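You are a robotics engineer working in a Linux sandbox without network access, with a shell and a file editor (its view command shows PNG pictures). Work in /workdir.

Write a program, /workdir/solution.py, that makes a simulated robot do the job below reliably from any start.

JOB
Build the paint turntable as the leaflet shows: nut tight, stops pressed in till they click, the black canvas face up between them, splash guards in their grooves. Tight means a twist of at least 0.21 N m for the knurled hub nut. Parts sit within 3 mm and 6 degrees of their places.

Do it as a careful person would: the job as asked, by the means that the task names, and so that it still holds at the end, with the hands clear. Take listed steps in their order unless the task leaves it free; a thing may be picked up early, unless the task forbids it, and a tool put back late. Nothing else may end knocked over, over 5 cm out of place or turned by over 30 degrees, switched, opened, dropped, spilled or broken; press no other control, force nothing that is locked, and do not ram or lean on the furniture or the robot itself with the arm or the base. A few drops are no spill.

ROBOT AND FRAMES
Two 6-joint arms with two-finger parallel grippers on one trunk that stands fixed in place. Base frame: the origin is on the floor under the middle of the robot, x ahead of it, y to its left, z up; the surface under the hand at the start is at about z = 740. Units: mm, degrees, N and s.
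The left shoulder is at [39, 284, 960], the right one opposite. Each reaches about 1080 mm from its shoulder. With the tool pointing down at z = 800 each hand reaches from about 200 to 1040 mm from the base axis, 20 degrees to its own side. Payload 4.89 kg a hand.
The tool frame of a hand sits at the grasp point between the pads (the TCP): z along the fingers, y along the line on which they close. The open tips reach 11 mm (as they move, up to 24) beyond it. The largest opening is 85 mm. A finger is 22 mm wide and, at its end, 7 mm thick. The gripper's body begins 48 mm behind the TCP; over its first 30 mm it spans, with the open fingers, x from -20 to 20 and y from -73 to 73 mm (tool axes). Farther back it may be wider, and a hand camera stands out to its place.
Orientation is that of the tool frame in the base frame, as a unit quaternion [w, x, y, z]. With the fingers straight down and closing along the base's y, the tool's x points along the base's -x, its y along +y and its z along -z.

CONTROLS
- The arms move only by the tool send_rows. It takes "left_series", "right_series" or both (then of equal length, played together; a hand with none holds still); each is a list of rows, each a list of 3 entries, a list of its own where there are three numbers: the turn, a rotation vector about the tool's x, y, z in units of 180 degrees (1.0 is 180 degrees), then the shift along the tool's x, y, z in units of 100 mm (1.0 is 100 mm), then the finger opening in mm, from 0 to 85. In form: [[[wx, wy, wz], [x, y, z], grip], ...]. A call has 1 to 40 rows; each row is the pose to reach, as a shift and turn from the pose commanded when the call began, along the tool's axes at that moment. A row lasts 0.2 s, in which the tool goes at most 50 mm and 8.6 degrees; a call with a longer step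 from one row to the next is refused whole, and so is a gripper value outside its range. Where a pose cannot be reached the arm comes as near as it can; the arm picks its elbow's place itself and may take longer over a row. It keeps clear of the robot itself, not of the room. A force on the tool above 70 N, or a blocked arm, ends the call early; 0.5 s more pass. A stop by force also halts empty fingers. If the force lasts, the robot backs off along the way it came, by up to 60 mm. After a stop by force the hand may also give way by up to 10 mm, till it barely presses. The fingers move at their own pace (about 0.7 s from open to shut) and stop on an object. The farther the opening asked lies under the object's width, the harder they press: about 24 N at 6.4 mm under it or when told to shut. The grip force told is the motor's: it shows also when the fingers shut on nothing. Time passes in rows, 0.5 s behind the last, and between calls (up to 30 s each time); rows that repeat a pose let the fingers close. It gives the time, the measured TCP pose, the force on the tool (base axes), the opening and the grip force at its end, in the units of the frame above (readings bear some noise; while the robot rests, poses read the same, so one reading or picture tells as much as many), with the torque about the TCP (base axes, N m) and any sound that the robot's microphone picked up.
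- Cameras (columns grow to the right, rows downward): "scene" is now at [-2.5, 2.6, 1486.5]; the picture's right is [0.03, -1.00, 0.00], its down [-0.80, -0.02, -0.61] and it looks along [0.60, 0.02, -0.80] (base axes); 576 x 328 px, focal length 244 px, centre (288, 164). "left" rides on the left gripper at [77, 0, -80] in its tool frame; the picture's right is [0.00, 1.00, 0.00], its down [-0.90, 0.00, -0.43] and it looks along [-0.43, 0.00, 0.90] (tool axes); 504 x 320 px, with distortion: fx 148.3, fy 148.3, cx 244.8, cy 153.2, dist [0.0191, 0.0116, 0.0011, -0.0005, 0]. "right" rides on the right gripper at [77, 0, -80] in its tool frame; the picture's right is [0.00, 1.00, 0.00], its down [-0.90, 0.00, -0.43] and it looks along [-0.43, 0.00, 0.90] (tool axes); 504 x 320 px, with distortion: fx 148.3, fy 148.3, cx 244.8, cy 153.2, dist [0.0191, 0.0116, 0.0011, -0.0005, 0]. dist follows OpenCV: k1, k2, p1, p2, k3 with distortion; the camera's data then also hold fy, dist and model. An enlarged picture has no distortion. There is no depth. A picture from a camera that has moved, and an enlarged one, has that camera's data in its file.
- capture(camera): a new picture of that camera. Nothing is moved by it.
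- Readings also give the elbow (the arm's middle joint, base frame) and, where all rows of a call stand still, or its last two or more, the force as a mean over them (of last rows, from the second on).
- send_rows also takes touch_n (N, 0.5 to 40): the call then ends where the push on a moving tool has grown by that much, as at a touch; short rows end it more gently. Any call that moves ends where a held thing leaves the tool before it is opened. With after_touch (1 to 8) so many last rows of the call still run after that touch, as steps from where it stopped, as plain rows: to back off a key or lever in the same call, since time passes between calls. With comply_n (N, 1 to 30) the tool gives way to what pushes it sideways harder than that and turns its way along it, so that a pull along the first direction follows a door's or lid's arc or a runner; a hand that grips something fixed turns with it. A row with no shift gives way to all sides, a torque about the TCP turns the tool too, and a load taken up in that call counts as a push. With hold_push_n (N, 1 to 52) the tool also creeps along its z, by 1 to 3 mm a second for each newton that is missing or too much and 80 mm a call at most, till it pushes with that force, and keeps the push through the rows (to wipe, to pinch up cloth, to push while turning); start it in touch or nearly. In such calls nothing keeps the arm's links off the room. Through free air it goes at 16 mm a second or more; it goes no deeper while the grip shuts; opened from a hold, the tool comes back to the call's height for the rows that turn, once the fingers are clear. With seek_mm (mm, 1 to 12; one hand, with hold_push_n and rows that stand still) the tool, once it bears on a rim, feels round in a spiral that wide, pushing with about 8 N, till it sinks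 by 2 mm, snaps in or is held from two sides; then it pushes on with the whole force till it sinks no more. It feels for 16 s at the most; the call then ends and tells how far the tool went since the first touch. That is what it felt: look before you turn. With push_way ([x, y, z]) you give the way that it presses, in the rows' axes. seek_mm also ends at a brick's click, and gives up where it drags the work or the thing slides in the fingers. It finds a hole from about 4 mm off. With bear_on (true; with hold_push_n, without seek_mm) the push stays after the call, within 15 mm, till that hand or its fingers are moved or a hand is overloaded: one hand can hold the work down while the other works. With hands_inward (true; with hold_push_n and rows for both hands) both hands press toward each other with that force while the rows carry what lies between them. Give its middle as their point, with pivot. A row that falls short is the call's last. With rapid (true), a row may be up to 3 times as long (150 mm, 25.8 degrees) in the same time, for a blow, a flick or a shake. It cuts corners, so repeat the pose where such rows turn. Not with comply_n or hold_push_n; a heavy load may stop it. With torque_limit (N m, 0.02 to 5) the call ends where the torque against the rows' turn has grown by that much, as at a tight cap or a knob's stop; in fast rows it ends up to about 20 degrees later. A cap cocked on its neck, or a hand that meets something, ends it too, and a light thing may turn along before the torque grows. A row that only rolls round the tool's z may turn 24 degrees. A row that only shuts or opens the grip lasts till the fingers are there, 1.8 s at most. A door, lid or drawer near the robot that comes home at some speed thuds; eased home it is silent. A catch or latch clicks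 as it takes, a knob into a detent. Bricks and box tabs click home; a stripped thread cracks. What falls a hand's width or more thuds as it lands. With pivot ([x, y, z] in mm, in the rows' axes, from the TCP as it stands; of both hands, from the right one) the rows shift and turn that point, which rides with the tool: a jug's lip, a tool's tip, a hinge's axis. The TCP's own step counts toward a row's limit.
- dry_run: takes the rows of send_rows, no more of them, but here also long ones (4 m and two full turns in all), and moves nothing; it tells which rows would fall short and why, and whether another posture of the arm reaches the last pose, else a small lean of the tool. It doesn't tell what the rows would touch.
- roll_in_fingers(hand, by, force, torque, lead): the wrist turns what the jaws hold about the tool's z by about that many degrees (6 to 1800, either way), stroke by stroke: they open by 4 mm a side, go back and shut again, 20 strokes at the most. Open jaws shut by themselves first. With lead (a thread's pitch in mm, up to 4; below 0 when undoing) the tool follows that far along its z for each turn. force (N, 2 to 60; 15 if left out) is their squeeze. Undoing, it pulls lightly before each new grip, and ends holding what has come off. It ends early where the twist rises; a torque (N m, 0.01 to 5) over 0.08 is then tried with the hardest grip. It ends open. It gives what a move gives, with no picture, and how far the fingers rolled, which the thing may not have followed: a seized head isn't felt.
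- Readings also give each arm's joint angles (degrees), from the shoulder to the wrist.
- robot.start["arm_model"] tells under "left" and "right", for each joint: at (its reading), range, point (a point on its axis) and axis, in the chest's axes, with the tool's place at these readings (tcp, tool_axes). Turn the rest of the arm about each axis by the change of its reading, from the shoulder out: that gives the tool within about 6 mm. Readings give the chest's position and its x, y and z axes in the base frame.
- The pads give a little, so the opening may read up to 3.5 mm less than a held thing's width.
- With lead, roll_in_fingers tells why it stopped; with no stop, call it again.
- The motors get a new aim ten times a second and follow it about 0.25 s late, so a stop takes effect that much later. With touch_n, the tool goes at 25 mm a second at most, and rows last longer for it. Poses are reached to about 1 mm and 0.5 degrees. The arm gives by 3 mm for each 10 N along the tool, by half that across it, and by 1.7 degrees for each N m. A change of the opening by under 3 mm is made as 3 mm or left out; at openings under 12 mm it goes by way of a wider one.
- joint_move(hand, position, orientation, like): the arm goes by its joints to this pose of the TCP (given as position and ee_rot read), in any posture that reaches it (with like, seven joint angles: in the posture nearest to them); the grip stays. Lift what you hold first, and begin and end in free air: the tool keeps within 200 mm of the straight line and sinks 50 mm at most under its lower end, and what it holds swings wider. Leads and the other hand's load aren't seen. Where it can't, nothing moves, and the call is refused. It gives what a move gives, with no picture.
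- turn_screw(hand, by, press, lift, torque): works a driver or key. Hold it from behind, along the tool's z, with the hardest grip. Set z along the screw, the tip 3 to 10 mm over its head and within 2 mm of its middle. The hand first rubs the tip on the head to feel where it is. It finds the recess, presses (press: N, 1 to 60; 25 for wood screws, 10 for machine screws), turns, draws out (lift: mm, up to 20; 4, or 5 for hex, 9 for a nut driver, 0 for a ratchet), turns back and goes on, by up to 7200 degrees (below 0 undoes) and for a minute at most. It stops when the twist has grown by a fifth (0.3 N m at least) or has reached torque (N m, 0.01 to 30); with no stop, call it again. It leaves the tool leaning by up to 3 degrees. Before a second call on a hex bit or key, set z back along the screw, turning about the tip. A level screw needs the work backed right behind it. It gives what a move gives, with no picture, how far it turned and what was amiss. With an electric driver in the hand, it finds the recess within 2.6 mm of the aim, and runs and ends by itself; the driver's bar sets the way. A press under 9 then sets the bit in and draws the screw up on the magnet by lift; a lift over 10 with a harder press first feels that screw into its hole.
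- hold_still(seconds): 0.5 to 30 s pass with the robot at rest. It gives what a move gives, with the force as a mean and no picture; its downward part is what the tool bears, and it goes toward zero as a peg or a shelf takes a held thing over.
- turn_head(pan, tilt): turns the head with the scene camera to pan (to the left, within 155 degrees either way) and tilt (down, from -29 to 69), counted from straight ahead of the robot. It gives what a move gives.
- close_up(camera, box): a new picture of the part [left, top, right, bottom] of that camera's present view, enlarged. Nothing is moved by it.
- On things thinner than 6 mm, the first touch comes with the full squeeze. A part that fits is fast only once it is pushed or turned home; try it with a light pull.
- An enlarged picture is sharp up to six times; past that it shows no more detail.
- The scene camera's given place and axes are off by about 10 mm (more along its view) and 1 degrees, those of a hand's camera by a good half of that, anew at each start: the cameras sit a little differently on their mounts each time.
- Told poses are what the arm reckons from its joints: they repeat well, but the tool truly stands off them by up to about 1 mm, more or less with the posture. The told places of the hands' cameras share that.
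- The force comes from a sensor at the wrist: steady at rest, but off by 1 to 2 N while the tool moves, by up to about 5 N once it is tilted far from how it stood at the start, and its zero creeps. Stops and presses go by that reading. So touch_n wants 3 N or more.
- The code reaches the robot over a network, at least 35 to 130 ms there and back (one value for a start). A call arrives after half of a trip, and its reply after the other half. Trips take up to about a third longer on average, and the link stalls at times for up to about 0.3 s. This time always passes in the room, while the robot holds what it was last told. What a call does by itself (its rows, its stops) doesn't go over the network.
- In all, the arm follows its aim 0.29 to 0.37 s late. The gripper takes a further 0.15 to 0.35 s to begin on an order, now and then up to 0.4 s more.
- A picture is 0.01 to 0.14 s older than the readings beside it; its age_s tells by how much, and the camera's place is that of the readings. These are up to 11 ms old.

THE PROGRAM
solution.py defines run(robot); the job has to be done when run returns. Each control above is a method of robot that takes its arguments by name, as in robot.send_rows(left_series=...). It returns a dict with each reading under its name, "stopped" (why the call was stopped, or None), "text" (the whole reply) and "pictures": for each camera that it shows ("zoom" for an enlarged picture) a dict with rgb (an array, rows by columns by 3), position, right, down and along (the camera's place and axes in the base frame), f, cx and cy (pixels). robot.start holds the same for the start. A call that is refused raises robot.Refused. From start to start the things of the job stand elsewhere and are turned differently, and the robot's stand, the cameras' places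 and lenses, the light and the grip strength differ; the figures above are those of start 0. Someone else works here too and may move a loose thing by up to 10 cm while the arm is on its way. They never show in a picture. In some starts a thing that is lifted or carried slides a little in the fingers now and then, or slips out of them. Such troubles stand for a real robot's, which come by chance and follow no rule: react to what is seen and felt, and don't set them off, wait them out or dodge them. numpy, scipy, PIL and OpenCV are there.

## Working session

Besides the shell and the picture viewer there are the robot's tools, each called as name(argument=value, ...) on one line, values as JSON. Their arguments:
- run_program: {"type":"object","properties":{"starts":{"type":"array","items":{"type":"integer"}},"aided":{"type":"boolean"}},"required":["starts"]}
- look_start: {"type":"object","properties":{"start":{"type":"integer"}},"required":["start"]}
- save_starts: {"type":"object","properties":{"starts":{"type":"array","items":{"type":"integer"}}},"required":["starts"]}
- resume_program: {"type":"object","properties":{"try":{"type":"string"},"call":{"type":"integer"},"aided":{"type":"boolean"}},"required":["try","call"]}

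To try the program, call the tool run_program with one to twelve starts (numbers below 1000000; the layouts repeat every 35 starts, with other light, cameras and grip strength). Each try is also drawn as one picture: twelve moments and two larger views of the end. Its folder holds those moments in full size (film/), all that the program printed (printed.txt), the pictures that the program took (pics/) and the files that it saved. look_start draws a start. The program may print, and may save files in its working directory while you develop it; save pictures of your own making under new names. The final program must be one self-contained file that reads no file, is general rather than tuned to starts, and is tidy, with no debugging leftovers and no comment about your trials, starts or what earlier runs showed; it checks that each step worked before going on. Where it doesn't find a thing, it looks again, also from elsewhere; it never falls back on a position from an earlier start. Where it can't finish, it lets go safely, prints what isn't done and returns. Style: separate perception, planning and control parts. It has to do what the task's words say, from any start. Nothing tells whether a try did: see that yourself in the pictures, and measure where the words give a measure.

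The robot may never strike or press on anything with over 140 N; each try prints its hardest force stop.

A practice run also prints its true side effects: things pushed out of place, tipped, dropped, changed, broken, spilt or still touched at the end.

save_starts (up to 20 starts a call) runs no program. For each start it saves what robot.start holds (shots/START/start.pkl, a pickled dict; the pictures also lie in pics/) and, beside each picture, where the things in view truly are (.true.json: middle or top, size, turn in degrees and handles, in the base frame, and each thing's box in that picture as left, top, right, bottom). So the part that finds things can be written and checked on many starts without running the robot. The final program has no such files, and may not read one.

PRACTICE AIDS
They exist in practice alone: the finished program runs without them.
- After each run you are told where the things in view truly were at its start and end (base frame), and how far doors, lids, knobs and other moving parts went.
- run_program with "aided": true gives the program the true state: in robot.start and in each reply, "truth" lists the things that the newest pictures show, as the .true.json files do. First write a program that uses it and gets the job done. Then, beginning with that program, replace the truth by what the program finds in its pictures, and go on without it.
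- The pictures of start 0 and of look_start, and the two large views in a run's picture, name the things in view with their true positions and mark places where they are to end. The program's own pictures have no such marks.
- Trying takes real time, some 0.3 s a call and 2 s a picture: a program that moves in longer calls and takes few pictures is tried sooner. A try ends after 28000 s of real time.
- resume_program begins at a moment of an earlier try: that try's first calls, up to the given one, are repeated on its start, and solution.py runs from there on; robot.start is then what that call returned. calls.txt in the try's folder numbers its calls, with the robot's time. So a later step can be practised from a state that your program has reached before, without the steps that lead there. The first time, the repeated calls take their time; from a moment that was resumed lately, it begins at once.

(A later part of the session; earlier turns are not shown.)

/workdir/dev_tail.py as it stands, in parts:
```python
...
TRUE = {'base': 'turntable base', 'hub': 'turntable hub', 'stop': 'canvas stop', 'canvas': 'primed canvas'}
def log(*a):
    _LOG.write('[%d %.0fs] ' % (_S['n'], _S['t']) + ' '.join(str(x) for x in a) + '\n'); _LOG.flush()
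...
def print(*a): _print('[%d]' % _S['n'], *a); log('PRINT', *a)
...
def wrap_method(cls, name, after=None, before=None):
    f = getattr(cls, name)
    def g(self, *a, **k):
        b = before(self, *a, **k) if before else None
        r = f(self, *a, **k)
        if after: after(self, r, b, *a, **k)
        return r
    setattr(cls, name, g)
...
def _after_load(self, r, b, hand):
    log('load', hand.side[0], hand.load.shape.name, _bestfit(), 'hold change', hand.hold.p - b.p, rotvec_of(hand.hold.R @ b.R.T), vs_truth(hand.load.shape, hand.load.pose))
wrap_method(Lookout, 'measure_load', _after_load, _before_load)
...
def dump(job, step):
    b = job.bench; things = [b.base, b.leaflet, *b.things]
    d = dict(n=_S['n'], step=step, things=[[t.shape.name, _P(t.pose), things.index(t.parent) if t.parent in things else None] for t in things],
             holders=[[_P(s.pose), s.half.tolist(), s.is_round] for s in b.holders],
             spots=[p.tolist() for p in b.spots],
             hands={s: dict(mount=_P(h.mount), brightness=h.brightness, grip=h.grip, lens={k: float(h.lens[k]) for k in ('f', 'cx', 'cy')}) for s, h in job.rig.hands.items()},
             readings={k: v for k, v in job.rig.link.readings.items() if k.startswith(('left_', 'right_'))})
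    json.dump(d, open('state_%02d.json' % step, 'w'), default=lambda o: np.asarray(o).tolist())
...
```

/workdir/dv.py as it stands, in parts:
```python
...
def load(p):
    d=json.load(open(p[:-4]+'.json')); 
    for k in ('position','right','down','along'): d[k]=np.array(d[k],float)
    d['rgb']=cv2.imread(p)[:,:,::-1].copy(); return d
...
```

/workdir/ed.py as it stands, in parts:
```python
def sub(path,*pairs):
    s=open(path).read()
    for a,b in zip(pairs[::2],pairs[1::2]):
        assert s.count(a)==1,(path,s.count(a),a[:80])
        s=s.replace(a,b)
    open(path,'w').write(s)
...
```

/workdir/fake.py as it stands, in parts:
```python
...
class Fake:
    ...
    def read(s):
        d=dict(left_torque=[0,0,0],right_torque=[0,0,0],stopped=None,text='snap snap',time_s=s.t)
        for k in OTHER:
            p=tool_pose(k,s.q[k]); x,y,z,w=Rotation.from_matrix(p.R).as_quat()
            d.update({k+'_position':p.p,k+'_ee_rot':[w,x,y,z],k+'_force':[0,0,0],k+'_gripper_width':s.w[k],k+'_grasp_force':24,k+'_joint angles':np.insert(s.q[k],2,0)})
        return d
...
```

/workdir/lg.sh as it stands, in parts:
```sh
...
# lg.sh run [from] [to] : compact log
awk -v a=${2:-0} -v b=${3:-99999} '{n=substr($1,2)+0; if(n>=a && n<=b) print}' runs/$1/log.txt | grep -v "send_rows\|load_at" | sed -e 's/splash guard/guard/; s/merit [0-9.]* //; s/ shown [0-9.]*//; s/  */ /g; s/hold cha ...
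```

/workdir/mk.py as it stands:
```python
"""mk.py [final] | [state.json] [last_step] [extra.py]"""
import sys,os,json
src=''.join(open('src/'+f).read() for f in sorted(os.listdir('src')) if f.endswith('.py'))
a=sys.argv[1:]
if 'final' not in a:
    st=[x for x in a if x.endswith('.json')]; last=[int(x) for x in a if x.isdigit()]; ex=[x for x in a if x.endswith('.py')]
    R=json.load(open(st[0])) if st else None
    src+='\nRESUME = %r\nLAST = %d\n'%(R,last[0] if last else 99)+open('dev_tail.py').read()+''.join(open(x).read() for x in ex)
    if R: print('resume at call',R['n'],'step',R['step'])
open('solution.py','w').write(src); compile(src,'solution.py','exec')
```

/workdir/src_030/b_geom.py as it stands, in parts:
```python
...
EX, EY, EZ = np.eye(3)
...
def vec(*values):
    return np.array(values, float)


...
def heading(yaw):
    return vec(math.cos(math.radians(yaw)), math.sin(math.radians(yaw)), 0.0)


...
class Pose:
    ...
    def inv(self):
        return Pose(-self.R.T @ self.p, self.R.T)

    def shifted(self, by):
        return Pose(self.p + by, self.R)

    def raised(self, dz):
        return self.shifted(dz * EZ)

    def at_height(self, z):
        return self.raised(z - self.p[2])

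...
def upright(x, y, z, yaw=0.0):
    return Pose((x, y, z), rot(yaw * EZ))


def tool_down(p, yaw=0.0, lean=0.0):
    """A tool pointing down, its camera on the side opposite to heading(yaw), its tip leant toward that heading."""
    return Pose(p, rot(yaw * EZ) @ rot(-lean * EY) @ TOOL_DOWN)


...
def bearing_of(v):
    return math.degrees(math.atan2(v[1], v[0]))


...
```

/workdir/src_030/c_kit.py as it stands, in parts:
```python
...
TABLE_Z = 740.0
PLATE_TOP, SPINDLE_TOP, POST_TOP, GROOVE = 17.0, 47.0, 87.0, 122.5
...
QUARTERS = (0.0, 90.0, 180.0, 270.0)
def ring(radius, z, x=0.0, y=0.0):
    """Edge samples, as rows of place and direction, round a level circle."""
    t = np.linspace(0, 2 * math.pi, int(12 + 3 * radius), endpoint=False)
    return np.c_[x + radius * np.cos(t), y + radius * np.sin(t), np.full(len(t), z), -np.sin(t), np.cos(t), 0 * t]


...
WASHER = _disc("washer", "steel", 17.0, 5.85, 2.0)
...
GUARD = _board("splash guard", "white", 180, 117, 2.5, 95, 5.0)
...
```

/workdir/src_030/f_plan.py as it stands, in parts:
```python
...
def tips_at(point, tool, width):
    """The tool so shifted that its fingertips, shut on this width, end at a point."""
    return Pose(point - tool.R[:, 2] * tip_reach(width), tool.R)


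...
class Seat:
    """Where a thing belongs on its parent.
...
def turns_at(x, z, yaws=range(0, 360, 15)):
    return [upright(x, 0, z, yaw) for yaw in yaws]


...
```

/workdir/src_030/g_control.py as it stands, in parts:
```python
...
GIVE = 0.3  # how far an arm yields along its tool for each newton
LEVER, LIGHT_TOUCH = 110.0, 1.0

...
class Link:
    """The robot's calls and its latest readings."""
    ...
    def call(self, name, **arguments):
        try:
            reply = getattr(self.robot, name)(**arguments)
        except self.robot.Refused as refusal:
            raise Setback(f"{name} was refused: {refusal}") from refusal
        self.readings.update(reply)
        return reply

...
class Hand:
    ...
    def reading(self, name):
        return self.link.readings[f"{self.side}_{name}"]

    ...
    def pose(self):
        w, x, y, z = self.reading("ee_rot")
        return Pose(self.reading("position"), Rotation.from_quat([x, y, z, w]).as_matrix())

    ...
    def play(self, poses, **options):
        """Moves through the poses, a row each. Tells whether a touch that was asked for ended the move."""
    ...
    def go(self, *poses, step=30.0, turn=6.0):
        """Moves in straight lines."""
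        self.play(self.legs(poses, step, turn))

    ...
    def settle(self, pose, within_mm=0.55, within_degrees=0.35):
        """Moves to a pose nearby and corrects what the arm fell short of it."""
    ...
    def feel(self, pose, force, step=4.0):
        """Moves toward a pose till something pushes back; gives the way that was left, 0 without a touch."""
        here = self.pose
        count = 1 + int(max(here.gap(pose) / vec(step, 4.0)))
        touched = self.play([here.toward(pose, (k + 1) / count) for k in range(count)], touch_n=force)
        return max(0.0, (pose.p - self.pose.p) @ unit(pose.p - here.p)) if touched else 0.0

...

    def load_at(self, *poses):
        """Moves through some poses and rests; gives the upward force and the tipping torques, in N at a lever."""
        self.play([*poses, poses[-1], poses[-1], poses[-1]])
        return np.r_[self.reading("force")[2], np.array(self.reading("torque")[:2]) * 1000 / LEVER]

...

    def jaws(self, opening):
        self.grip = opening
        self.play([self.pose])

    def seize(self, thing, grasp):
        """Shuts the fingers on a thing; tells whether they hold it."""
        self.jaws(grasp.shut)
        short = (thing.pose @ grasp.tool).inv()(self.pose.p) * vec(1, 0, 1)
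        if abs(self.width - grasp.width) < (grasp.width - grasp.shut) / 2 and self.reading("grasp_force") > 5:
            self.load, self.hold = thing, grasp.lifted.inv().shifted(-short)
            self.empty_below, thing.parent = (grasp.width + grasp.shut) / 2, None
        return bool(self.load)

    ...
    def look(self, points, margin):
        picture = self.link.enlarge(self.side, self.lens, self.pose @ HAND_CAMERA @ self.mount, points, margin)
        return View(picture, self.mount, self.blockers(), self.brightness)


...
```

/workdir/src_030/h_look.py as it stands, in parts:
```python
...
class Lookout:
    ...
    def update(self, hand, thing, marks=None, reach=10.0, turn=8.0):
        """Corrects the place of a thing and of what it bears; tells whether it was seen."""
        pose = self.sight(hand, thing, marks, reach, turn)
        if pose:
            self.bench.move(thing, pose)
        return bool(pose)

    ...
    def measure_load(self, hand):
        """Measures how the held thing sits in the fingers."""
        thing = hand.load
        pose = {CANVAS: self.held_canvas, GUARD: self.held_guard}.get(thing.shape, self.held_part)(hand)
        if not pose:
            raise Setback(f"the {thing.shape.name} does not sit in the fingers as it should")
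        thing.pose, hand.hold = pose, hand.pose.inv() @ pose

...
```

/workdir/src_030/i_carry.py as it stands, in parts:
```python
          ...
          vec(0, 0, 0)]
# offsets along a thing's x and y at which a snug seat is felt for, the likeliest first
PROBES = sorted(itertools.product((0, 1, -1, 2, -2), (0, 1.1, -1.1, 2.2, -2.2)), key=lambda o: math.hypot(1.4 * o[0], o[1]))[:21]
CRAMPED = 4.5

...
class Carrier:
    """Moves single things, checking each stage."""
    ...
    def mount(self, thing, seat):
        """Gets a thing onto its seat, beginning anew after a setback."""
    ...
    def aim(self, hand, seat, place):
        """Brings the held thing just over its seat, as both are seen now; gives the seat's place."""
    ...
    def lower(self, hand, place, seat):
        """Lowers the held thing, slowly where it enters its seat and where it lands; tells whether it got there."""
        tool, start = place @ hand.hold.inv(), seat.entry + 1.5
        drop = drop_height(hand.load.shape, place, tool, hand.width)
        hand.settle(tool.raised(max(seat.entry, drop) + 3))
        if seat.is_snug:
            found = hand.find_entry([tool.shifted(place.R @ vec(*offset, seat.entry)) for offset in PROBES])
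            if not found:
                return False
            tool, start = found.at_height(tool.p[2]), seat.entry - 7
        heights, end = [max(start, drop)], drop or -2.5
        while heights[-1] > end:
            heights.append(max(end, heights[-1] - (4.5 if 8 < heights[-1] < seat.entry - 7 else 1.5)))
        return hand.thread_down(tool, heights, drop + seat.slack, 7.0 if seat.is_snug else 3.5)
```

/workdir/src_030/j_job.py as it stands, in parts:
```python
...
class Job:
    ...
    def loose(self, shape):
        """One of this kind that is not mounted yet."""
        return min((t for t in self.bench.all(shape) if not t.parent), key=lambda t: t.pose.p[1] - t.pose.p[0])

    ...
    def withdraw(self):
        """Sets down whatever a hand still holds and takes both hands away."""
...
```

```bash
cd /workdir; awk '{n=substr($1,2)+0; if(n>=50 && n<=312) print}' runs/030_start37/log.txt | grep -v "resting" | sed -e 's/merit [0-9.]* //; s/ shown [0-9.]*//; s/  */ /g; s/sup .*moved/mv/; s/\.0\b//g; s/hold change/hc/' | cut -c1-165 | head -90
```

```text
[50 143s] send_rows [('l', [841.2, 0.6, 783.6], [0.7, -0.6, 0.5], 32.9)] 
[50 143s] lower True off [0.05 0.84 7.5 ]
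[52 146s] PRINT Again: exp, as the left arm does not reach [833. -80. 818.].
[53 150s] plan washer left cost 1.5 wide 47 
[54 150s] sight l washer mv [-0.28 0.27] 0 | err [0.1 0.2 0. ] yaw 0 truetilt 0
[55 153s] send_rows [('l', [841.6, -0.2, 776.8], [0.5, -0.1, 0.2], 48.1)] 
[56 155s] seize l washer True width 32.9 force 25.2 tool [841.6 -0.2 776.7] [-0. 0. -1.]
[59 160s] sight l base mv [1.54 0.25] 0 | err [0.1 0.3 0.5] yaw -0 truetilt 0
[61 161s] load l washer sup 0.93 col 0.61 n 108 (2 fits) hc [-0.47 0.74 0. ] [-0.14 0.02 0. ] | err [ 0.8 0.8 -0.5] yaw 0 truetilt 0
[65 166s] send_rows [('l', [655.5, -60.1, 801.8], [0.2, 0.7, -0.3], 32.9)] stopped in row 7 (left hand): the force on the tool changed by as much as was asked; the c
[66 168s] send_rows [('l', [655.6, -60.4, 802.5], [0.4, 1.1, -0.1], 32.9)] stopped in row 3 (left hand): the force on the tool changed by as much as was asked; the c
[66 168s] lower False off [ 0.7 -0.2 26.79]
[69 170s] sight l base mv [-0.3 0.11] 0 | err [-0.2 0.5 0.5] yaw -0 truetilt 0
[71 171s] load l washer sup 0.96 col 0.61 n 104 (2 fits) hc [ 0.03 -0.46 0. ] [-0.1 0.2 0. ] | err [ 0.6 0.1 -0. ] yaw 0 truetilt 0
[74 176s] send_rows [('l', [654.9, -59.9, 781.9], [0.5, 0, 0.4], 32.9)] 
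[74 176s] lower True off [ 0.22 -0.09 6.2 ]
[77 180s] sight l washer mv [-0.09 -0.21] 0 | err [-0.3 0.2 0. ] yaw 0 truetilt 0
[78 185s] plan washer left cost 1.6 wide 47 
[79 185s] sight l washer mv [ 0.13 -0.65] -0 | err [0.5 0.6 0. ] yaw 0 truetilt 0
[81 190s] send_rows [('l', [841.7, 71.3, 776.7], [-0.3, 0.4, 0.8], 48.1)] 
[82 191s] seize l washer True width 32.9 force 24.8 tool [841.7 71.2 776.7] [-0. 0. -1.]
[84 194s] DROP lean washer [822.72 65.15 783.6 ]
[86 197s] PRINT washer: dropped
[99 242s] found again washer [807.59 61.53 740. ] | err [-0.4 0.5 0. ] yaw 0 truetilt 0
[101 263s] plan washer left cost 6 wide 47 
[102 263s] sight l washer mv [-0.51 -0.18] -0 | err [-0.9 0.4 0. ] yaw 0 truetilt 0
[103 266s] send_rows [('l', [807.1, 61.4, 763.9], [-0.1, 0.9, 1.4], 46.7)] 
[104 268s] seize l washer False width 23.6 force 2 tool [808.6 60.6 767.9] [-0.26 -0. -0.97]
[106 272s] PRINT washer: the fingers did not get round it
[114 298s] found again washer [807.65 61.06 740. ] | err [0.6 1.1 0. ] yaw 0 truetilt 0
[115 310s] plan washer left cost 6.1 wide 47 
[116 310s] sight l washer mv [-0.28 0.2 ] -0 | err [0.4 1.3 0. ] yaw 0 truetilt 0
[117 313s] send_rows [('l', [807.2, 61.2, 763.9], [-0.6, 0.3, 1.9], 46.7)] 
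[118 315s] send_rows [('l', [808.5, 61, 767.7], [-1, 0.2, 2], 26)] stopped in row 1 (left hand): the held thing left the tool; the commanded pose is now the measured
[118 315s] PRINT Again: exp, as stopped in row 1 (left hand): the held thing left the tool; the commanded pose is now the measured one.
[120 333s] plan washer left cost 6.1 wide 47 
[121 333s] sight l washer mv [-0.77 0.4 ] -0 | err [-0.4 0.7 0. ] yaw 0 truetilt 0
[123 337s] send_rows [('l', [806.8, 61.3, 764], [-0.2, -0.7, 0.5], 47.1)] stopped in row 12 (left hand): the force on the tool changed by as much as was asked; the c
[126 342s] seize l washer True width 32.9 force 19.5 tool [806.4 62.5 766.1] [-0.25 -0. -0.97]
[127 344s] send_rows [('l', [806.6, 74.3, 768.1], [-0.2, -1, 0.8], 25.6)] stopped in row 4 (left hand): the held thing left the tool; the commanded pose is now the m
[127 344s] PRINT washer: what the left hand held slipped out
[135 370s] found again washer [806.57 72.32 740. ] | err [0.6 0.3 0. ] yaw 0 truetilt 0
[136 380s] plan washer left cost 5.3 wide 47 
[137 380s] sight l washer mv [-0.72 -0.29] 0 | err [-0.1 0. 0. ] yaw 0 truetilt 0
[138 384s] send_rows [('l', [805.8, 72, 764.1], [-1.5, -0.6, 2.6], 47.7)] 
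[139 386s] seize l washer False width 22.4 force 1.9 tool [806.9 72.1 768. ] [-0.25 -0.07 -0.97]
[141 389s] PRINT washer: the fingers did not get round it
[149 414s] found again washer [806.28 71.67 740. ] | err [0.3 0.7 0. ] yaw 0 truetilt 0
[150 424s] plan washer left cost 5.9 wide 47 
[151 424s] sight l washer mv [-0.03 -0.03] 0 | err [0.3 0.6 0. ] yaw 0 truetilt 0
[152 428s] send_rows [('l', [806, 71.8, 763.9], [-0.2, -0.3, 0.7], 47.1)] stopped in row 12 (left hand): the force on the tool changed by as much as was asked; the c
[153 429s] seize l washer False width 26 force 0.3 tool [806.7 71.9 767.7] [-0.25 -0.07 -0.97]
[155 433s] PRINT washer: the fingers did not get round it
[162 452s] found again washer [805.75 72.21 740. ] | err [-0.2 1.2 0. ] yaw 0 truetilt 0
[163 463s] plan washer left cost 5.7 wide 47 
[164 463s] sight l washer mv [-0.29 -0.2 ] 0 | err [-0.5 1. 0. ] yaw 0 truetilt 0
[165 466s] send_rows [('l', [806.1, 71.5, 764.1], [0.3, 0.3, 1], 46.7)] 
[167 469s] seize l washer True width 32.5 force 18.9 tool [805.2 72.2 765.8] [-0.22 -0.13 -0.97]
[168 471s] send_rows [('l', [804.8, 80.2, 768.3], [-0.6, -1.2, 1.8], 25.6)] stopped in row 3 (left hand): the held thing left the tool; the commanded pose is now the
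[168 471s] PRINT washer: what the left hand held slipped out
[176 498s] found again washer [804.92 76.82 740. ] | err [-0.1 0.8 0. ] yaw 0 truetilt 0
[177 511s] plan washer left cost 5.4 wide 47 
[178 511s] sight l washer mv [-0.72 -0.39] 0 | err [-0.8 0.4 0. ] yaw 0 truetilt 0
[179 514s] send_rows [('l', [804.1, 76.2, 764.2], [0.3, 0.1, 1], 47.1)] 
[182 518s] seize l washer True width 32.9 force 18.7 tool [804.6 76.5 765.7] [-0.25 -0.07 -0.97]
[185 528s] sight l base mv [-0.52 0.55] 0 | err [ 0.3 -0. 0.5] yaw -0 truetilt 0
[187 529s] load l washer sup 0.96 col 0.87 n 106 (2 fits) hc [ 1.23 -0.16 -0. ] [ 0.14 0.91 -0. ] | err [ 0.6 0.7 -0. ] yaw 0 truetilt 0
[191 536s] send_rows [('l', [655.1, -59, 785.5], [0.9, 0.7, 0.4], 32.9)] 
[191 536s] lower True off [0.4 0.21 0.47]
[194 539s] sight l washer mv [-0.06 0.52] 0 | err [0.2 0.5 0. ] yaw 0 truetilt 0
[195 544s] plan stop left cost 1.3 wide 39 
[196 544s] sight l stop mv [0.75 0.01] 0 | err [0.1 0.5 0. ] yaw 0 truetilt 0
[198 549s] send_rows [('l', [446.1, 85.2, 781], [0.3, 0.2, 1], 39.5)] 
[199 550s] seize l stop True width 26 force 27.9 tool [445.8 85.3 781. ] [ 0. 0. -1.]
[202 556s] DROP tumble stop [394.37 21.05 784.98]
[204 559s] PRINT stop: dropped
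[210 575s] found again stop [391.96 84.64 758.95] | err [-2. -0.9 4.6] yaw 0 truetilt 0
[211 582s] plan stop left cost 2.5 wide 39 
[212 582s] sight l stop mv [-5.66 0.54] 0 | err [-7.7 -0.3 4.6] yaw 0 truetilt 0
[214 586s] send_rows [('l', [378.8, 83.9, 783.9], [0.7, 0.3, 1.7], 38.8)] 
[215 588s] seize l stop False width 19.9 force 17.7 tool [378.9 82.5 786.7] [ 0.29 0.08 -0.95]
[217 592s] PRINT stop: the fingers did not get round it
[288 842s] found again stop [298.55 19.98 749.38] | err [-0.1 0.2 0.6] yaw 0 truetilt 42
[289 857s] plan stop left cost 2.1 wide 39 
[290 857s] sight l stop sup 0.96 col 0.19 n 84 (3 fits) NONE | err [-0.1 0.2 0.6] yaw 0 truetilt 42
[290 857s] PRINT stop: it is not where it was seen
[296 877s] found again stop [298.58 20.16 749.52] | err [-0.1 0.4 0.8] yaw 0 truetilt 42
[297 888s] plan stop left cost 2.3 wide 39 
[298 888s] sight l stop mv [-0.19 -0.09] 0 | err [-0.3 0.3 0.8] yaw 0 truetilt 42
[299 891s] send_rows [('l', [281.7, 20.3, 769.2], [1.7, 1.5, 1.5], 39.1)] 
```

```bash
cd /workdir; cat ed.py; python3 - <<'E'
from ed import *
import re
p='src/g_control.py'; s=open(p).read()
a=s.index("    def load_at(self"); b=s.index("    def jaws(self")
s=s[:a]+'''    def force_at_rest(self):
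        self.link.call("hold_still", seconds=0.5)
        return np.array(self.reading("force"))

    def dip(self, depth, axes):
        """Dips the held thing into a snug seat, rubbing it about on the rim till it drops in; tells whether it did."""
        free = self.force_at_rest()
        self.go(self.pose.raised(-depth), step=2.0)
        push = self.force_at_rest() - free
        for reach in RUBS:
            if push[2] > LIGHT_TOUCH:
                here, ease = self.pose, GIVE * max(0.0, push[2] - RUBBING_PUSH)
                ways = [vec(0.7 * math.sin(t), math.sin(4 * t), 0) for t in np.linspace(0, 2 * math.pi, 33)]
                self.play([here.shifted(reach * axes @ way).raised(ease) for way in ways] + [here])
                push = self.force_at_rest() - free
        return push[2] <= LIGHT_TOUCH

'''+s[b:]
s=s.replace("LEVER, LIGHT_TOUCH = 110.0, 1.0","LIGHT_TOUCH, RUBBING_PUSH, RUBS = 1.5, 4.0, (2.0, 3.0, 3.5)")
open(p,'w').write(s)
p='src/i_carry.py'; s=open(p).read()
a=s.index("# offsets along a thing's x and y at which"); b=s.index("CRAMPED =")
s=s[:a]+s[b:]
a=s.index("            found = hand.find_entry"); b=s.index("        heights, end =")
s=s[:a]+'''            if not hand.dip(7.0, place.R):
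                return False
            tool, start = hand.pose.at_height(tool.p[2]), seat.entry - 7
'''+s[b:]
open(p,'w').write(s)
p='dev_tail.py'; s=open(p).read()
s=re.sub(r"wrap_method\(Hand, 'find_entry'.*\n","wrap_method(Hand, 'dip', lambda s, r, b, *a: log('dip', r))\n",s)
s=re.sub(r"wrap_method\(Hand, 'load_at'.*\n","wrap_method(Hand, 'force_at_rest', lambda s, r, b: log('   at rest', r, s.reading('torque'), 'before', b, 'tool', s.pose.p), lambda s: (s.reading('force'), s.reading('torque')))\n",s)
open(p,'w').write(s)
E
cat > x_exp3.py <<'E'

def _true(shape, hand, pts):
    hand.look(pts, 15); return [t for t in _S['truth'] if TRUE.get(shape.name, shape.name) in t['name'] and 'centre' in t]
def _exp_washer(job, rng):
    b, C, rig = job.bench, job.carrier, job.rig
    w = job.loose(WASHER)
    seat = Seat(b.base, [upright(-60, 0, PLATE_TOP, y) for y in range(0, 360, 15)], 6.0, slack=6.0)
    seat.poses = [b.base.pose.inv() @ upright(*(b.base.pose.p + vec(-55, 20, PLATE_TOP)), y) for y in range(0, 360, 15)]
    C.mount(w, seat); w.parent = None
    hand = job.left if job.left.pose.p[2] < job.right.pose.p[2] else job.right
    yaw = bearing_of(-hand.pose.R[:, 0]); floor = TABLE_Z + PLATE_TOP
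    V = [(42, 0, 0, 0, 26), (42, 2.5, 0, 0, 26), (42, 5, 0, 0, 26), (42, 2.5, 6, 0, 26), (42, 2.5, 0, 15, 26), (42, 5, 0, 15, 26), (42, 2.5, 0, 0, 31), (42, 0, 0, 0, 31), (47, 2.5, 0, 0, 26),
         (39, 3.5, 0, 0, 26), (42, 2.5, 0, 30, 26), (42, 8, 0, 0, 26), (42, 2.5, 0, 0, 0)]
    for k in rng.permutation(len(V)):
        wide, extra, aside, lean, shut = V[k]
        hand.grip = wide
        def tool_for(): 
            t = tool_down(EZ, yaw, lean)
            return tips_at(vec(*w.pose.p[:2], floor + 11 * math.sin(math.radians(lean))) + (aside - (11 if lean else 0)) * heading(yaw), t, wide)
        hand.go(tool_for().raised(30))
        if not job.lookout.update(hand, w, reach=15):
            T = _true(WASHER, hand, w.pose.p[None]); w.pose = upright(*min(T, key=lambda t: np.linalg.norm(w.pose.p - t['centre']))['centre'][:2], floor)
        tool = tool_for(); hand.go(tool.raised(5))
        f0 = np.array(hand.reading('force'))
        left = hand.feel(tool.raised(-6), 4.0, 1.0); z0 = hand.pose.p[2] - tool.p[2]; f1 = hand.reading('force')[2] - f0[2]
        if extra: hand.play([hand.pose.raised(-extra / 2), hand.pose.raised(-extra)])
        f2 = hand.reading('force')[2] - f0[2]; z2 = hand.pose.p[2] - tool.p[2]
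        try: hand.jaws(shut)
        except Setback as e: log('  left while closing')
        f3 = hand.reading('force')[2] - f0[2]; z3 = hand.pose.p[2] - tool.p[2]; w3 = hand.width; w4 = 0
        if w3 > 31.8:
            try: hand.go(tool.raised(12), tool.raised(12).shifted(10 * EY), tool.raised(12), step=6); w4 = hand.width; hand.go(tool.raised(3), step=4)
            except Setback as e: log('  left while lifting')
        log('PINCH', V[k], 'OK ' if w4 > 31.8 else 'BAD', 'touch z %.1f F %.1f | press z %.1f F %.1f | shut z %.1f F %.1f w %.1f grip %.0f | w %.1f' % (z0, f1, z2, f2, z3, f3, w3, hand.reading('grasp_force'), w4))
        if w3 <= 31.8: hand.go(tool.raised(8), step=6)
        hand.jaws(44)
    hand.go(hand.pose.raised(50))
_lower = Carrier.lower
def _lower_many(self, hand, place, seat):
    if not seat.is_snug or _D.get('done'): return _lower(self, hand, place, seat)
    _D['done'] = True
    for err in [(0, 0, 0, 0), (0, 1.5, 0, 0), (1.5, 0, 0, 0), (0, 0, 0, 0), (0, -1.5, 0, 0), (-1.5, 0, 0, 0), (0, 0, 0, 0.6), (0, 0, 0, 0), (1.2, 2.2, 0, 0), (0, 0, 0, 0)]:
        log('TRY', err); n = _S['n']
        tool = place @ upright(*err) @ hand.hold.inv()
        hand.settle(tool.raised(seat.entry + 3)); n = _S['n']
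        ok = hand.dip(7.0, place.R); rubs = (_S['n'] - n - 3) // 2
        if ok:
            hand.go(hand.pose.raised(-8), step=3); hand.force_at_rest()
        T = _true(GUARD, hand, hand.load.pose(GUARD.outline)); t = min(T, key=lambda t: np.linalg.norm(hand.load.pose.p - t['centre']), default=dict(tilt=9))
        log('RESULT', err, ok, 'rubs', rubs, 'true tilt', t['tilt'])
        hand.go(hand.pose.at_height(tool.p[2] + seat.entry + 12), step=8)
        if rubs or t['tilt']: self.lookout.measure_load(hand)
    return _lower(self, hand, self.aim(hand, seat, place), seat)
Carrier.lower = _lower_many
_D = {}
def _exp(job):
    rng = np.random.default_rng(int(job.bench.base.pose.p[0] * 7))
    try: _exp_washer(job, rng)
    except (Setback, Missing) as e:
        print('washer part', repr(e)); job.withdraw()
    dump(job, 13)
    side = QUARTERS[rng.integers(4)]
    frame = upright(0, 0, 0, side)
    grooves = frame(np.vstack([ring(4, POST_TOP, GROOVE, y)[::4, :3] for y in (114, -114)]))
    poses = [frame @ pose for pose in turns_at(GROOVE, PLATE_TOP, (90, 270))]
    job.mount(GUARD, Seat(job.bench.base, poses, POST_TOP - PLATE_TOP, grooves, 2.0, is_snug=True))
_c3 = Link.call
def _capped(self, name, **a):
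    if _S['t'] > 900: raise RuntimeError('time cap')
    return _c3(self, name, **a)
Link.call = _capped
Job.steps = lambda job: [('survey', job.survey), ('exp', lambda: (dump(job, 1), _exp(job)))]
Job.perform = lambda job, name, step: step()
E
python3 mk.py x_exp3.py; sed -n 1,200p fake.py | head -120
```

```text
def sub(path,*pairs):
    s=open(path).read()
    for a,b in zip(pairs[::2],pairs[1::2]):
        assert s.count(a)==1,(path,s.count(a),a[:80])
        s=s.replace(a,b)
    open(path,'w').write(s)
def between(path,start,end,new):
    s=open(path).read(); i=s.index(start); j=len(s) if end is None else s.index(end,i)
    open(path,'w').write(s[:i]+new+s[j:])
"""kinematic stand-in: fake.py layouts..."""
exec(open('t7.py').read().split("\nif __name__")[0])
import traceback; WATCH=os.environ.get("WATCH")
class Fake:
    class Refused(Exception): pass
    def __init__(s):
        s.q={k:solve_joints(k,PARKED[k]) for k in OTHER}; s.w={k:85. for k in OTHER}; s.t=0; s.n=0; s.job=None; s.worst=(99,)
        s.start=dict(s.read(),pictures={k:dict(f=148,cx=245,cy=153,rgb=np.zeros((320,504,3))) for k in OTHER})
    def read(s):
        d=dict(left_torque=[0,0,0],right_torque=[0,0,0],stopped=None,text='snap snap',time_s=s.t)
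        for k in OTHER:
            p=tool_pose(k,s.q[k]); x,y,z,w=Rotation.from_matrix(p.R).as_quat()
            d.update({k+'_position':p.p,k+'_ee_rot':[w,x,y,z],k+'_force':[0,0,0],k+'_gripper_width':s.w[k],k+'_grasp_force':24,k+'_joint angles':np.insert(s.q[k],2,0)})
        return d
    def send_rows(s,touch_n=None,**a):
        s.n+=1
        for key,rows in a.items():
            k=key[:-7]; P=tool_pose(k,s.q[k]); last=P; assert 0<len(rows)<=40
            for w,x,g in rows:
                p=P@Pose(np.array(x)*100,rot(np.array(w)*180)); d=last.gap(p); assert d[0]<=50 and d[1]<=8.6,d; last=p
                q=solve_joints(k,p,near_roll=s.q[k][5])
                if q is None or np.any(q<JOINT_LOW-4) or np.any(q>JOINT_HIGH+4) or np.abs(q-s.q[k]).max()>25: print('  JOINTS',k,q,s.q[k]); assert q is not None
                s.q[k]=q
            h=s.job.rig.hands[k]; s.w[k]=max(g,s.w[k]) if h.load else g
        s.t+=.2*len(rows)+.7
        return s.read()
    def roll_in_fingers(s,**a): return dict(s.read(),stopped='torque asked',**{'fingers rolled':2200})
_seize=Hand.seize
def seize(h,thing,g):
    j=h.jaws
    def jaws(o): j(o); h.link.robot.w[h.side]=g.width; h.link.readings[h.side+'_gripper_width']=g.width
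    h.jaws=jaws; r=_seize(h,thing,g); del h.jaws; return r
Hand.seize=seize
Lookout.sight=lambda s,hand,thing,*a,**k: thing.pose
Lookout.held_part=lambda s,h: h.load.pose
def _hg(s,hand):
    guard, tool, watcher = hand.load, hand.pose, s.rig.other(hand); rim=guard.pose(GUARD.edges[::5,:3]); t0=s.link.robot.t
    s.rig.move_to_see(watcher, poses_before_face(rim.mean(axis=0), guard.pose.R[:, 1], watcher.pose), rim, [guard])
    sp=s.rig.space(watcher); sp.solid_list=s.bench.solids([guard])+hand.blockers(); d=rim.mean(axis=0)-watcher.pose(HAND_CAMERA.p)
    if WATCH: print('   watch',watcher.side,'seen %.2f square %.2f dist %.0f t %.0f'%(sp.seen_share(watcher.pose,rim,watcher.grip),abs(unit(d)@guard.pose.R[:,1]),np.linalg.norm(d),s.link.robot.t-t0))
    s.rig.park(watcher)
    return guard.pose
Lookout.held_guard=_hg
_feel=Hand.feel
Hand.feel=lambda h,p,f,step=4.: _feel(h,p,f,step) or (1. if f==3. and step==2. else 0.)
def press(r,tools,push): r.play_both({k:[t.raised(d) for d in (15,0,35)] for k,t in tools.items()}); return 2
Rig.press_both=press
def make(s):
    R=Fake(); j=Job(R); R.job=j; b=bench_of(s); j.bench.__dict__.update(b.__dict__); return R,j
if __name__=='__main__':
  for s in [int(a) for a in sys.argv[1:]]:
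    R,j=make(s); out=[]; c00=time.process_time()
    for name,f in j.steps()[1:]:
        t0,c0=R.t,time.process_time()
        try: j.perform(name,f)
        except Exception as e: print(s,name,repr(e),traceback.format_exc()[-1500:]); break
        out.append('%.0f+%.0f'%(R.t-t0,time.process_time()-c0))
    j.withdraw(); print(s,' '.join(out),'| total %.0f+%.0f'%(R.t,time.process_time()-c00),flush=True)
```

```bash
cd /workdir; sed -i 's/(aside - (11 if lean else 0))/(aside + (9 if lean else 0))/' x_exp3.py; python3 mk.py x_exp3.py
```

```text
(no output)
```

run_program(starts=[38,41,46,48], aided=true)

```text
start 38: the program ran to its end; ended at 458 s after 220 calls; force stops 0; side effects: none; picture: runs/031_start38/film.png
truly, at the start (base frame, mm): turntable base middle [655.0, -110.0, 783.0], turned -180.0 degrees; wide washer middle [841.0, 21.0, 759.0], turned 180.0 degrees; wide washer middle [841.0, -51.0, 759.0], turned 180.0 degrees; thrust bearing middle [548.0, 105.0, 745.0], turned 144.0 degrees; turntable hub middle [458.0, -48.0, 768.0], turned -96.0 degrees; orange cross arm middle [936.0, -162.0, 747.0], turned 15.0 degrees; green cross arm middle [1064.0, -268.0, 747.0], turned 9.0 degrees; black primed canvas middle [975.0, -30.0, 789.0], turned -180.0 degrees; splash guard middle [360.0, -153.0, 793.0], turned -180.0 degrees; splash guard middle [360.0, -187.0, 793.0], turned -180.0 degrees; splash guard middle [360.0, -223.0, 793.0], turned -180.0 degrees; splash guard middle [360.0, -257.0, 793.0], turned -180.0 degrees; knurled hub nut middle [356.0, -94.0, 747.0], turned 166.0 degrees; canvas stop middle [446.0, 35.0, 761.0], turned -180.0 degrees; canvas stop middle [392.0, 35.0, 761.0], turned -180.0 degrees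; canvas stop middle [338.0, 35.0, 761.0], turned -180.0 degrees
truly, at the end (base frame, mm): turntable base middle [655.0, -110.0, 783.0], turned 180.0 degrees; wide washer middle [841.0, 21.0, 759.0], turned 180.0 degrees; wide washer middle [598.0, -89.0, 758.0], turned 150.0 degrees; thrust bearing middle [548.0, 105.0, 745.0], turned 144.0 degrees; turntable hub middle [458.0, -48.0, 768.0], turned -96.0 degrees; orange cross arm middle [936.0, -162.0, 747.0], turned 15.0 degrees; green cross arm middle [1064.0, -268.0, 747.0], turned 9.0 degrees; black primed canvas middle [975.0, -30.0, 789.0], turned -180.0 degrees; splash guard middle [360.0, -153.0, 793.0], turned -180.0 degrees; splash guard middle [360.0, -187.0, 793.0], turned -180.0 degrees; splash guard middle [360.0, -223.0, 793.0], turned -180.0 degrees; splash guard middle [533.0, -109.0, 804.0], turned 90.0 degrees; knurled hub nut middle [356.0, -94.0, 747.0], turned 166.0 degrees; canvas stop middle [446.0, 35.0, 761.0], turned -180.0 degrees; canvas stop middle [392.0, 35.0, 761.0], turned -180.0 degrees; canvas stop middle [338.0, 35.0, 761.0], turned -180.0 degrees
[72] washer part Setback('stopped in row 2 (left hand): the held thing left the tool; the commanded pose is now the measured one')

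start 41: the program ran to its end; ended at 516 s after 249 calls; force stops 0; side effects: none; picture: runs/031_start41/film.png
truly, at the start (base frame, mm): turntable base middle [655.0, 90.0, 783.0], turned 180.0 degrees; wide washer middle [841.0, 221.0, 759.0], turned 180.0 degrees; wide washer middle [841.0, 149.0, 759.0], turned 180.0 degrees; thrust bearing middle [360.0, -215.0, 745.0], turned 117.0 degrees; turntable hub middle [443.0, 112.0, 768.0], turned 160.0 degrees; orange cross arm middle [915.0, 22.0, 747.0], turned 179.0 degrees; green cross arm middle [935.0, -45.0, 747.0], turned 178.0 degrees; black primed canvas middle [975.0, 170.0, 789.0], turned 180.0 degrees; splash guard middle [360.0, 47.0, 793.0], turned 180.0 degrees; splash guard middle [360.0, 12.0, 793.0], turned 180.0 degrees; splash guard middle [360.0, -23.0, 793.0], turned 180.0 degrees; splash guard middle [360.0, -58.0, 793.0], turned 180.0 degrees; knurled hub nut middle [282.0, 163.0, 747.0], turned 166.0 degrees; canvas stop middle [446.0, 235.0, 761.0], turned 180.0 degrees; canvas stop middle [392.0, 235.0, 761.0], turned 180.0 degrees; canvas stop middle [338.0, 235.0, 761.0], turned 180.0 degrees
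truly, at the end (base frame, mm): turntable base middle [656.0, 90.0, 783.0], turned 180.0 degrees; wide washer middle [841.0, 221.0, 759.0], turned 180.0 degrees; wide washer middle [598.0, 106.0, 758.0], turned 179.0 degrees; thrust bearing middle [360.0, -215.0, 745.0], turned 117.0 degrees; turntable hub middle [443.0, 112.0, 768.0], turned 160.0 degrees; orange cross arm middle [915.0, 22.0, 747.0], turned 179.0 degrees; green cross arm middle [935.0, -45.0, 747.0], turned 178.0 degrees; black primed canvas middle [975.0, 170.0, 789.0], turned 180.0 degrees; splash guard middle [360.0, 47.0, 793.0], turned 180.0 degrees; splash guard middle [360.0, 12.0, 793.0], turned 180.0 degrees; splash guard middle [360.0, -23.0, 793.0], turned 180.0 degrees; splash guard middle [657.0, 212.0, 804.0], turned 180.0 degrees; knurled hub nut middle [282.0, 163.0, 747.0], turned 166.0 degrees; canvas stop middle [446.0, 235.0, 761.0], turned 180.0 degrees; canvas stop middle [392.0, 235.0, 761.0], turned 180.0 degrees; canvas stop middle [338.0, 235.0, 761.0], turned 180.0 degrees
[95] washer part Setback('stopped in row 2 (left hand): the held thing left the tool; the commanded pose is now the measured one')

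start 46: the program ran to its end; ended at 647 s after 324 calls; force stops 0; side effects: none; picture: runs/031_start46/film.png
truly, at the start (base frame, mm): turntable base middle [655.0, -10.0, 783.0], turned 180.0 degrees; wide washer middle [841.0, 121.0, 759.0], turned 180.0 degrees; wide washer middle [841.0, 49.0, 759.0], turned 180.0 degrees; thrust bearing middle [341.0, 197.0, 745.0], turned 36.0 degrees; turntable hub middle [417.0, 40.0, 768.0], turned 125.0 degrees; orange cross arm middle [979.0, -82.0, 747.0], turned -8.0 degrees; green cross arm middle [942.0, -172.0, 747.0], turned -161.0 degrees; black primed canvas middle [975.0, 70.0, 789.0], turned 180.0 degrees; splash guard middle [360.0, -53.0, 793.0], turned 180.0 degrees; splash guard middle [360.0, -88.0, 793.0], turned 180.0 degrees; splash guard middle [360.0, -123.0, 793.0], turned 180.0 degrees; splash guard middle [360.0, -158.0, 793.0], turned 180.0 degrees; knurled hub nut middle [346.0, 31.0, 747.0], turned 2.0 degrees; canvas stop middle [446.0, 135.0, 761.0], turned 180.0 degrees; canvas stop middle [392.0, 135.0, 761.0], turned 180.0 degrees; canvas stop middle [338.0, 135.0, 761.0], turned 180.0 degrees
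truly, at the end (base frame, mm): turntable base middle [655.0, -10.0, 783.0], turned 180.0 degrees; wide washer middle [841.0, 121.0, 759.0], turned 180.0 degrees; wide washer middle [597.0, 25.0, 758.0], turned -179.0 degrees; thrust bearing middle [341.0, 197.0, 745.0], turned 36.0 degrees; turntable hub middle [417.0, 40.0, 768.0], turned 125.0 degrees; orange cross arm middle [979.0, -82.0, 747.0], turned -8.0 degrees; green cross arm middle [942.0, -172.0, 747.0], turned -161.0 degrees; black primed canvas middle [975.0, 70.0, 789.0], turned 180.0 degrees; splash guard middle [360.0, -53.0, 793.0], turned 180.0 degrees; splash guard middle [360.0, -88.0, 793.0], turned 180.0 degrees; splash guard middle [360.0, -123.0, 793.0], turned 180.0 degrees; splash guard middle [656.0, 113.0, 804.0], turned 180.0 degrees; knurled hub nut middle [346.0, 31.0, 747.0], turned 2.0 degrees; canvas stop middle [446.0, 135.0, 761.0], turned 180.0 degrees; canvas stop middle [392.0, 135.0, 761.0], turned 180.0 degrees; canvas stop middle [338.0, 135.0, 761.0], turned 180.0 degrees

start 48: the program ran to its end; ended at 418 s after 204 calls; force stops 0; side effects: none; picture: runs/031_start48/film.png
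truly, at the start (base frame, mm): turntable base middle [655.0, -110.0, 783.0], turned -180.0 degrees; wide washer middle [841.0, 21.0, 759.0], turned 180.0 degrees; wide washer middle [841.0, -51.0, 759.0], turned 180.0 degrees; thrust bearing middle [598.0, 80.0, 745.0], turned -47.0 degrees; turntable hub middle [421.0, -62.0, 768.0], turned -172.0 degrees; orange cross arm middle [965.0, -163.0, 747.0], turned -168.0 degrees; green cross arm middle [1014.0, -272.0, 747.0], turned -5.0 degrees; black primed canvas middle [975.0, -30.0, 789.0], turned -180.0 degrees; splash guard middle [360.0, -153.0, 793.0], turned -180.0 degrees; splash guard middle [360.0, -187.0, 793.0], turned -180.0 degrees; splash guard middle [360.0, -223.0, 793.0], turned -180.0 degrees; splash guard middle [360.0, -257.0, 793.0], turned -180.0 degrees; knurled hub nut middle [254.0, -37.0, 747.0], turned -125.0 degrees; canvas stop middle [446.0, 35.0, 761.0], turned -180.0 degrees; canvas stop middle [392.0, 35.0, 761.0], turned -180.0 degrees; canvas stop middle [338.0, 35.0, 761.0], turned -180.0 degrees
truly, at the end (base frame, mm): turntable base middle [655.0, -110.0, 783.0], turned 180.0 degrees; wide washer middle [841.0, 21.0, 759.0], turned 180.0 degrees; wide washer middle [589.0, -93.0, 758.0], turned 136.0 degrees; thrust bearing middle [598.0, 80.0, 745.0], turned -47.0 degrees; turntable hub middle [421.0, -62.0, 768.0], turned -172.0 degrees; orange cross arm middle [965.0, -163.0, 747.0], turned -168.0 degrees; green cross arm middle [1014.0, -272.0, 747.0], turned -5.0 degrees; black primed canvas middle [975.0, -30.0, 789.0], turned -180.0 degrees; splash guard middle [360.0, -153.0, 793.0], turned -180.0 degrees; splash guard middle [360.0, -187.0, 793.0], turned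 -180.0 degrees; splash guard middle [360.0, -223.0, 793.0], turned -180.0 degrees; splash guard middle [778.0, -110.0, 804.0], turned 90.0 degrees; knurled hub nut middle [254.0, -37.0, 747.0], turned -125.0 degrees; canvas stop middle [446.0, 35.0, 761.0], turned -180.0 degrees; canvas stop middle [392.0, 35.0, 761.0], turned -180.0 degrees; canvas stop middle [338.0, 35.0, 761.0], turned -180.0 degrees
[123] washer part Setback('stopped in row 2 (left hand): the held thing left the tool; the commanded pose is now the measured one')
[201] splash guard: what the left hand held slipped out
```

```bash
cd /workdir; for s in 38 41 46 48; do echo == $s; grep "PINCH\|left while" runs/031_start$s/log.txt | cut -c1-170; done;  for s in 38 41 46 48; do echo == $s; grep "RESULT\|plan splash\|lower\|PRINT" runs/031_start$s/log.txt | sed 's/^\[[0-9]* /[/; s/RESULT//; s/true tilt/tt/' | tr '\n' ';' | cut -c1-1200; echo; done
```

```text
== 38
[71 174s] PINCH (39, 3.5, 0, 0, 26) BAD touch z -1.9 F 0.4 | press z -1.9 F 6.2 | shut z 1.1 F 11.6 w 26.4 grip 0 | w 0.0
== 41
[71 177s] PINCH (42, 5, 0, 15, 26) OK  touch z -0.8 F 0.3 | press z -1.0 F 11.1 | shut z 0.3 F 12.8 w 32.8 grip 24 | w 32.8
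[78 186s] PINCH (42, 5, 0, 0, 26) BAD touch z -0.7 F 0.2 | press z -0.9 F 11.7 | shut z 2.7 F 19.1 w 24.4 grip 4 | w 0.0
[86 197s]   left while closing
[86 197s] PINCH (42, 2.5, 6, 0, 26) BAD touch z -0.6 F 0.1 | press z -0.6 F 4.7 | shut z 2.9 F 0.1 w 26.0 grip 0 | w 0.0
[94 206s] PINCH (42, 2.5, 0, 0, 26) BAD touch z -0.1 F 1.4 | press z -0.2 F 7.2 | shut z 2.8 F 15.2 w 23.1 grip 3 | w 0.0
== 46
[74 185s] PINCH (42, 5, 0, 15, 26) OK  touch z -0.2 F 0.2 | press z -0.4 F 10.1 | shut z 0.7 F 12.4 w 32.9 grip 30 | w 32.9
[81 195s] PINCH (42, 5, 0, 0, 26) BAD touch z -0.2 F -0.4 | press z -0.5 F 10.1 | shut z 3.1 F 17.4 w 23.2 grip 2 | w 0.0
[89 208s] PINCH (42, 2.5, 6, 0, 26) BAD touch z -0.2 F -0.2 | press z -0.2 F 5.6 | shut z 3.2 F 13.0 w 24.5 grip 2 | w 0.0
[97 219s] PINCH (42, 2.5, 0, 0, 26) BAD touch z -0.3 F 1.9 | press z -0.4 F 5.5 | shut z 3.4 F 12.7 w 22.9 grip 1 | w 0.0
[104 231s]   left while closing
[104 231s] PINCH (42, 0, 0, 0, 31) BAD touch z -0.2 F 0.9 | press z -0.2 F 0.9 | shut z 2.5 F -0.6 w 31.3 grip 0 | w 0.0
[112 241s]   left while closing
[112 241s] PINCH (42, 8, 0, 0, 26) BAD touch z -0.1 F 1.1 | press z -0.4 F 17.9 | shut z 3.4 F 5.1 w 22.9 grip 1 | w 0.0
[122 257s] PINCH (42, 2.5, 0, 15, 26) OK  touch z -0.1 F 1.6 | press z -0.2 F 4.9 | shut z 0.8 F 6.7 w 32.9 grip 31 | w 32.9
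[129 268s]   left while closing
[129 268s] PINCH (42, 2.5, 0, 0, 31) BAD touch z -0.2 F 0.2 | press z -0.3 F 6.1 | shut z 3.0 F 0.8 w 27.9 grip 0 | w 0.0
[137 280s] PINCH (47, 2.5, 0, 0, 26) BAD touch z -0.0 F 1.7 | press z -0.2 F 5.4 | shut z 3.8 F 14.1 w 26.7 grip 1 | w 0.0
[144 291s] PINCH (42, 0, 0, 0, 26) BAD touch z -0.3 F 0.7 | press z -0.3 F 0.7 | shut z 3.0 F 7.1 w 26.4 grip 0 | w 0.0
[152 302s] PINCH (42, 2.5, 0, 0, 0) BAD touch z -0.0 F -0.1 | press z -0.3 F 4.8 | shut z 3.2 F 11.6 w 0.0 grip 24 | w 0.0
[160 314s] PINCH (39, 3.5, 0, 0, 26) BAD touch z -0.4 F 0.9 | press z -0.5 F 7.4 | shut z 2.7 F 15.0 w 24.5 grip 3 | w 0.0
[170 330s] PINCH (42, 2.5, 0, 30, 26) OK  touch z 0.0 F 0.9 | press z -0.2 F 6.2 | shut z 0.7 F 7.6 w 32.9 grip 26 | w 32.9
== 48
[57 151s] PINCH (42, 0, 0, 0, 31) BAD touch z -0.6 F 1.5 | press z -0.6 F 1.5 | shut z 1.7 F 5.6 w 31.2 grip 1 | w 0.0
[65 162s] PINCH (47, 2.5, 0, 0, 26) BAD touch z -0.4 F 0.7 | press z -0.6 F 4.1 | shut z 3.4 F 13.4 w 26.4 grip 3 | w 0.0
[72 172s] PINCH (42, 0, 0, 0, 26) BAD touch z -0.7 F 0.3 | press z -0.7 F 0.3 | shut z 3.0 F 7.9 w 22.4 grip 0 | w 0.0
[80 187s] PINCH (42, 2.5, 0, 0, 0) BAD touch z -0.7 F 1.1 | press z -0.9 F 6.7 | shut z 3.0 F 13.3 w 0.8 grip 2 | w 0.0
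[90 202s] PINCH (42, 2.5, 0, 15, 26) OK  touch z -0.4 F 1.0 | press z -0.7 F 4.4 | shut z 0.4 F 7.4 w 32.9 grip 20 | w 32.9
[97 212s] PINCH (42, 5, 0, 0, 26) BAD touch z -0.6 F 0.9 | press z -0.7 F 10.5 | shut z 2.9 F 16.6 w 23.6 grip 4 | w 0.0
[105 223s] PINCH (42, 8, 0, 0, 26) BAD touch z -0.5 F 0.9 | press z -0.7 F 16.8 | shut z 2.5 F 22.7 w 26.0 grip 5 | w 0.0
[115 238s] PINCH (42, 5, 0, 15, 26) OK  touch z -0.6 F 0.6 | press z -0.7 F 9.6 | shut z 0.4 F 12.0 w 32.9 grip 19 | w 32.9
[122 249s] PINCH (42, 2.5, 0, 0, 26) BAD touch z -0.5 F 1.4 | press z -0.6 F 6.9 | shut z 2.6 F 11.5 w 26.0 grip 0 | w 0.0
== 38
[162s] lower True off [-0.26  0.61  6.39];[175s] PRINT washer part Setback('stopped in row 2 (left hand): the held thing left the tool; the commanded pose is now the measured one');[192s] plan splash guard left cost 0.5 wide 22  ;[226s]  (0, 0, 0, 0) True rubs 0 tt 0;[244s]  (0, 1.5, 0, 0) True rubs 1 tt 4;[287s]  (1.5, 0, 0, 0) False rubs 3 tt 1;[307s]  (0, 0, 0, 0) True rubs 0 tt 0;[318s]  (0, -1.5, 0, 0) True rubs 0 tt 0;[338s]  (-1.5, 0, 0, 0) True rubs 1 tt 1;[357s]  (0, 0, 0, 0.6) True rubs 0 tt 0;[366s]  (0, 0, 0, 0) True rubs 0 tt 0;[403s]  (1.2, 2.2, 0, 0) True rubs 3 tt 5;[422s]  (0, 0, 0, 0) True rubs 0 tt 0;[449s] lower True off [-0.16  0.33  1.44];

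== 41
[162s] lower True off [-0.19 -0.25  5.9 ];[208s] PRINT washer part Setback('stopped in row 2 (left hand): the held thing left the tool; the commanded pose is now the measured one');[222s] plan splash guard left cost 0.5 wide 22  ;[263s]  (0, 0, 0, 0) True rubs 0 tt 0;[273s]  (0, 1.5, 0, 0) True rubs 0 tt 0;[292s]  (1.5, 0, 0, 0) True rubs 1 tt 0;[320s]  (0, 0, 0, 0) True rubs 0 tt 0;[340s]  (0, -1.5, 0, 0) True rubs 1 tt 1;[377s]  (-1.5, 0, 0, 0) True rubs 1 tt 1;[405s]  (0, 0, 0, 0.6) True rubs 0 tt 0;[416s]  (0, 0, 0, 0) True rubs 0 tt 0;[453s]  (1.2, 2.2, 0, 0) True rubs 3 tt 3;[478s]  (0, 0, 0, 0) True rubs 0 tt 0;[508s] lower True off [ 0.52 -0.08  0.95];

== 46
[169s] lower True off [ 0.5  -0.67  6.2 ];[337s] plan splash guard left cost 0.5 wide 22  ;[374s]  (0, 0, 0, 0) True rubs 0 tt 0;[394s]  (0, 1.5, 0, 0) True rubs 1 tt 1;[426s]  (1.5, 0, 0, 0) True rubs 1 tt 1;[448s]  (0, 0, 0, 0) True rubs 0 tt 1;[472s]  (0, -1.5, 0, 0) True rubs 0 tt 1;[494s]  (-1.5, 0, 0, 0) True rubs 0 tt 0;[513s]  (0, 0, 0, 0.6) True rubs 1 tt 4;[536s]  (0, 0, 0, 0) True rubs 0 tt 1;[586s]  (1.2, 2.2, 0, 0) True rubs 3 tt 1;[608s]  (0, 0, 0, 0) True rubs 0 tt 0;[638s] lower True off [ 0.81 -0.58  1.44];

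== 48
[140s] lower True off [-0.35  0.07  6.5 ];[250s] PRINT washer part Setback('stopped in row 2 (left hand): the held thing left the tool; the commanded pose is now the measured one');[268s] plan splash guard left cost 0.7 wide 22  ;[305s]  (0, 0, 0, 0) True rubs 0 tt 0;[332s]  (0, 1.5, 0, 0) True rubs 2 tt 1;[364s]  (1.5, 0, 0, 0) True rubs 1 tt 0;[387s]  (0, 0, 0, 0) True rubs 0 tt 0;[399s]  (0, -1.5, 0, 0) True rubs 0 tt 0;[409s] PRINT splash guard: what the left hand held slipped out;
```

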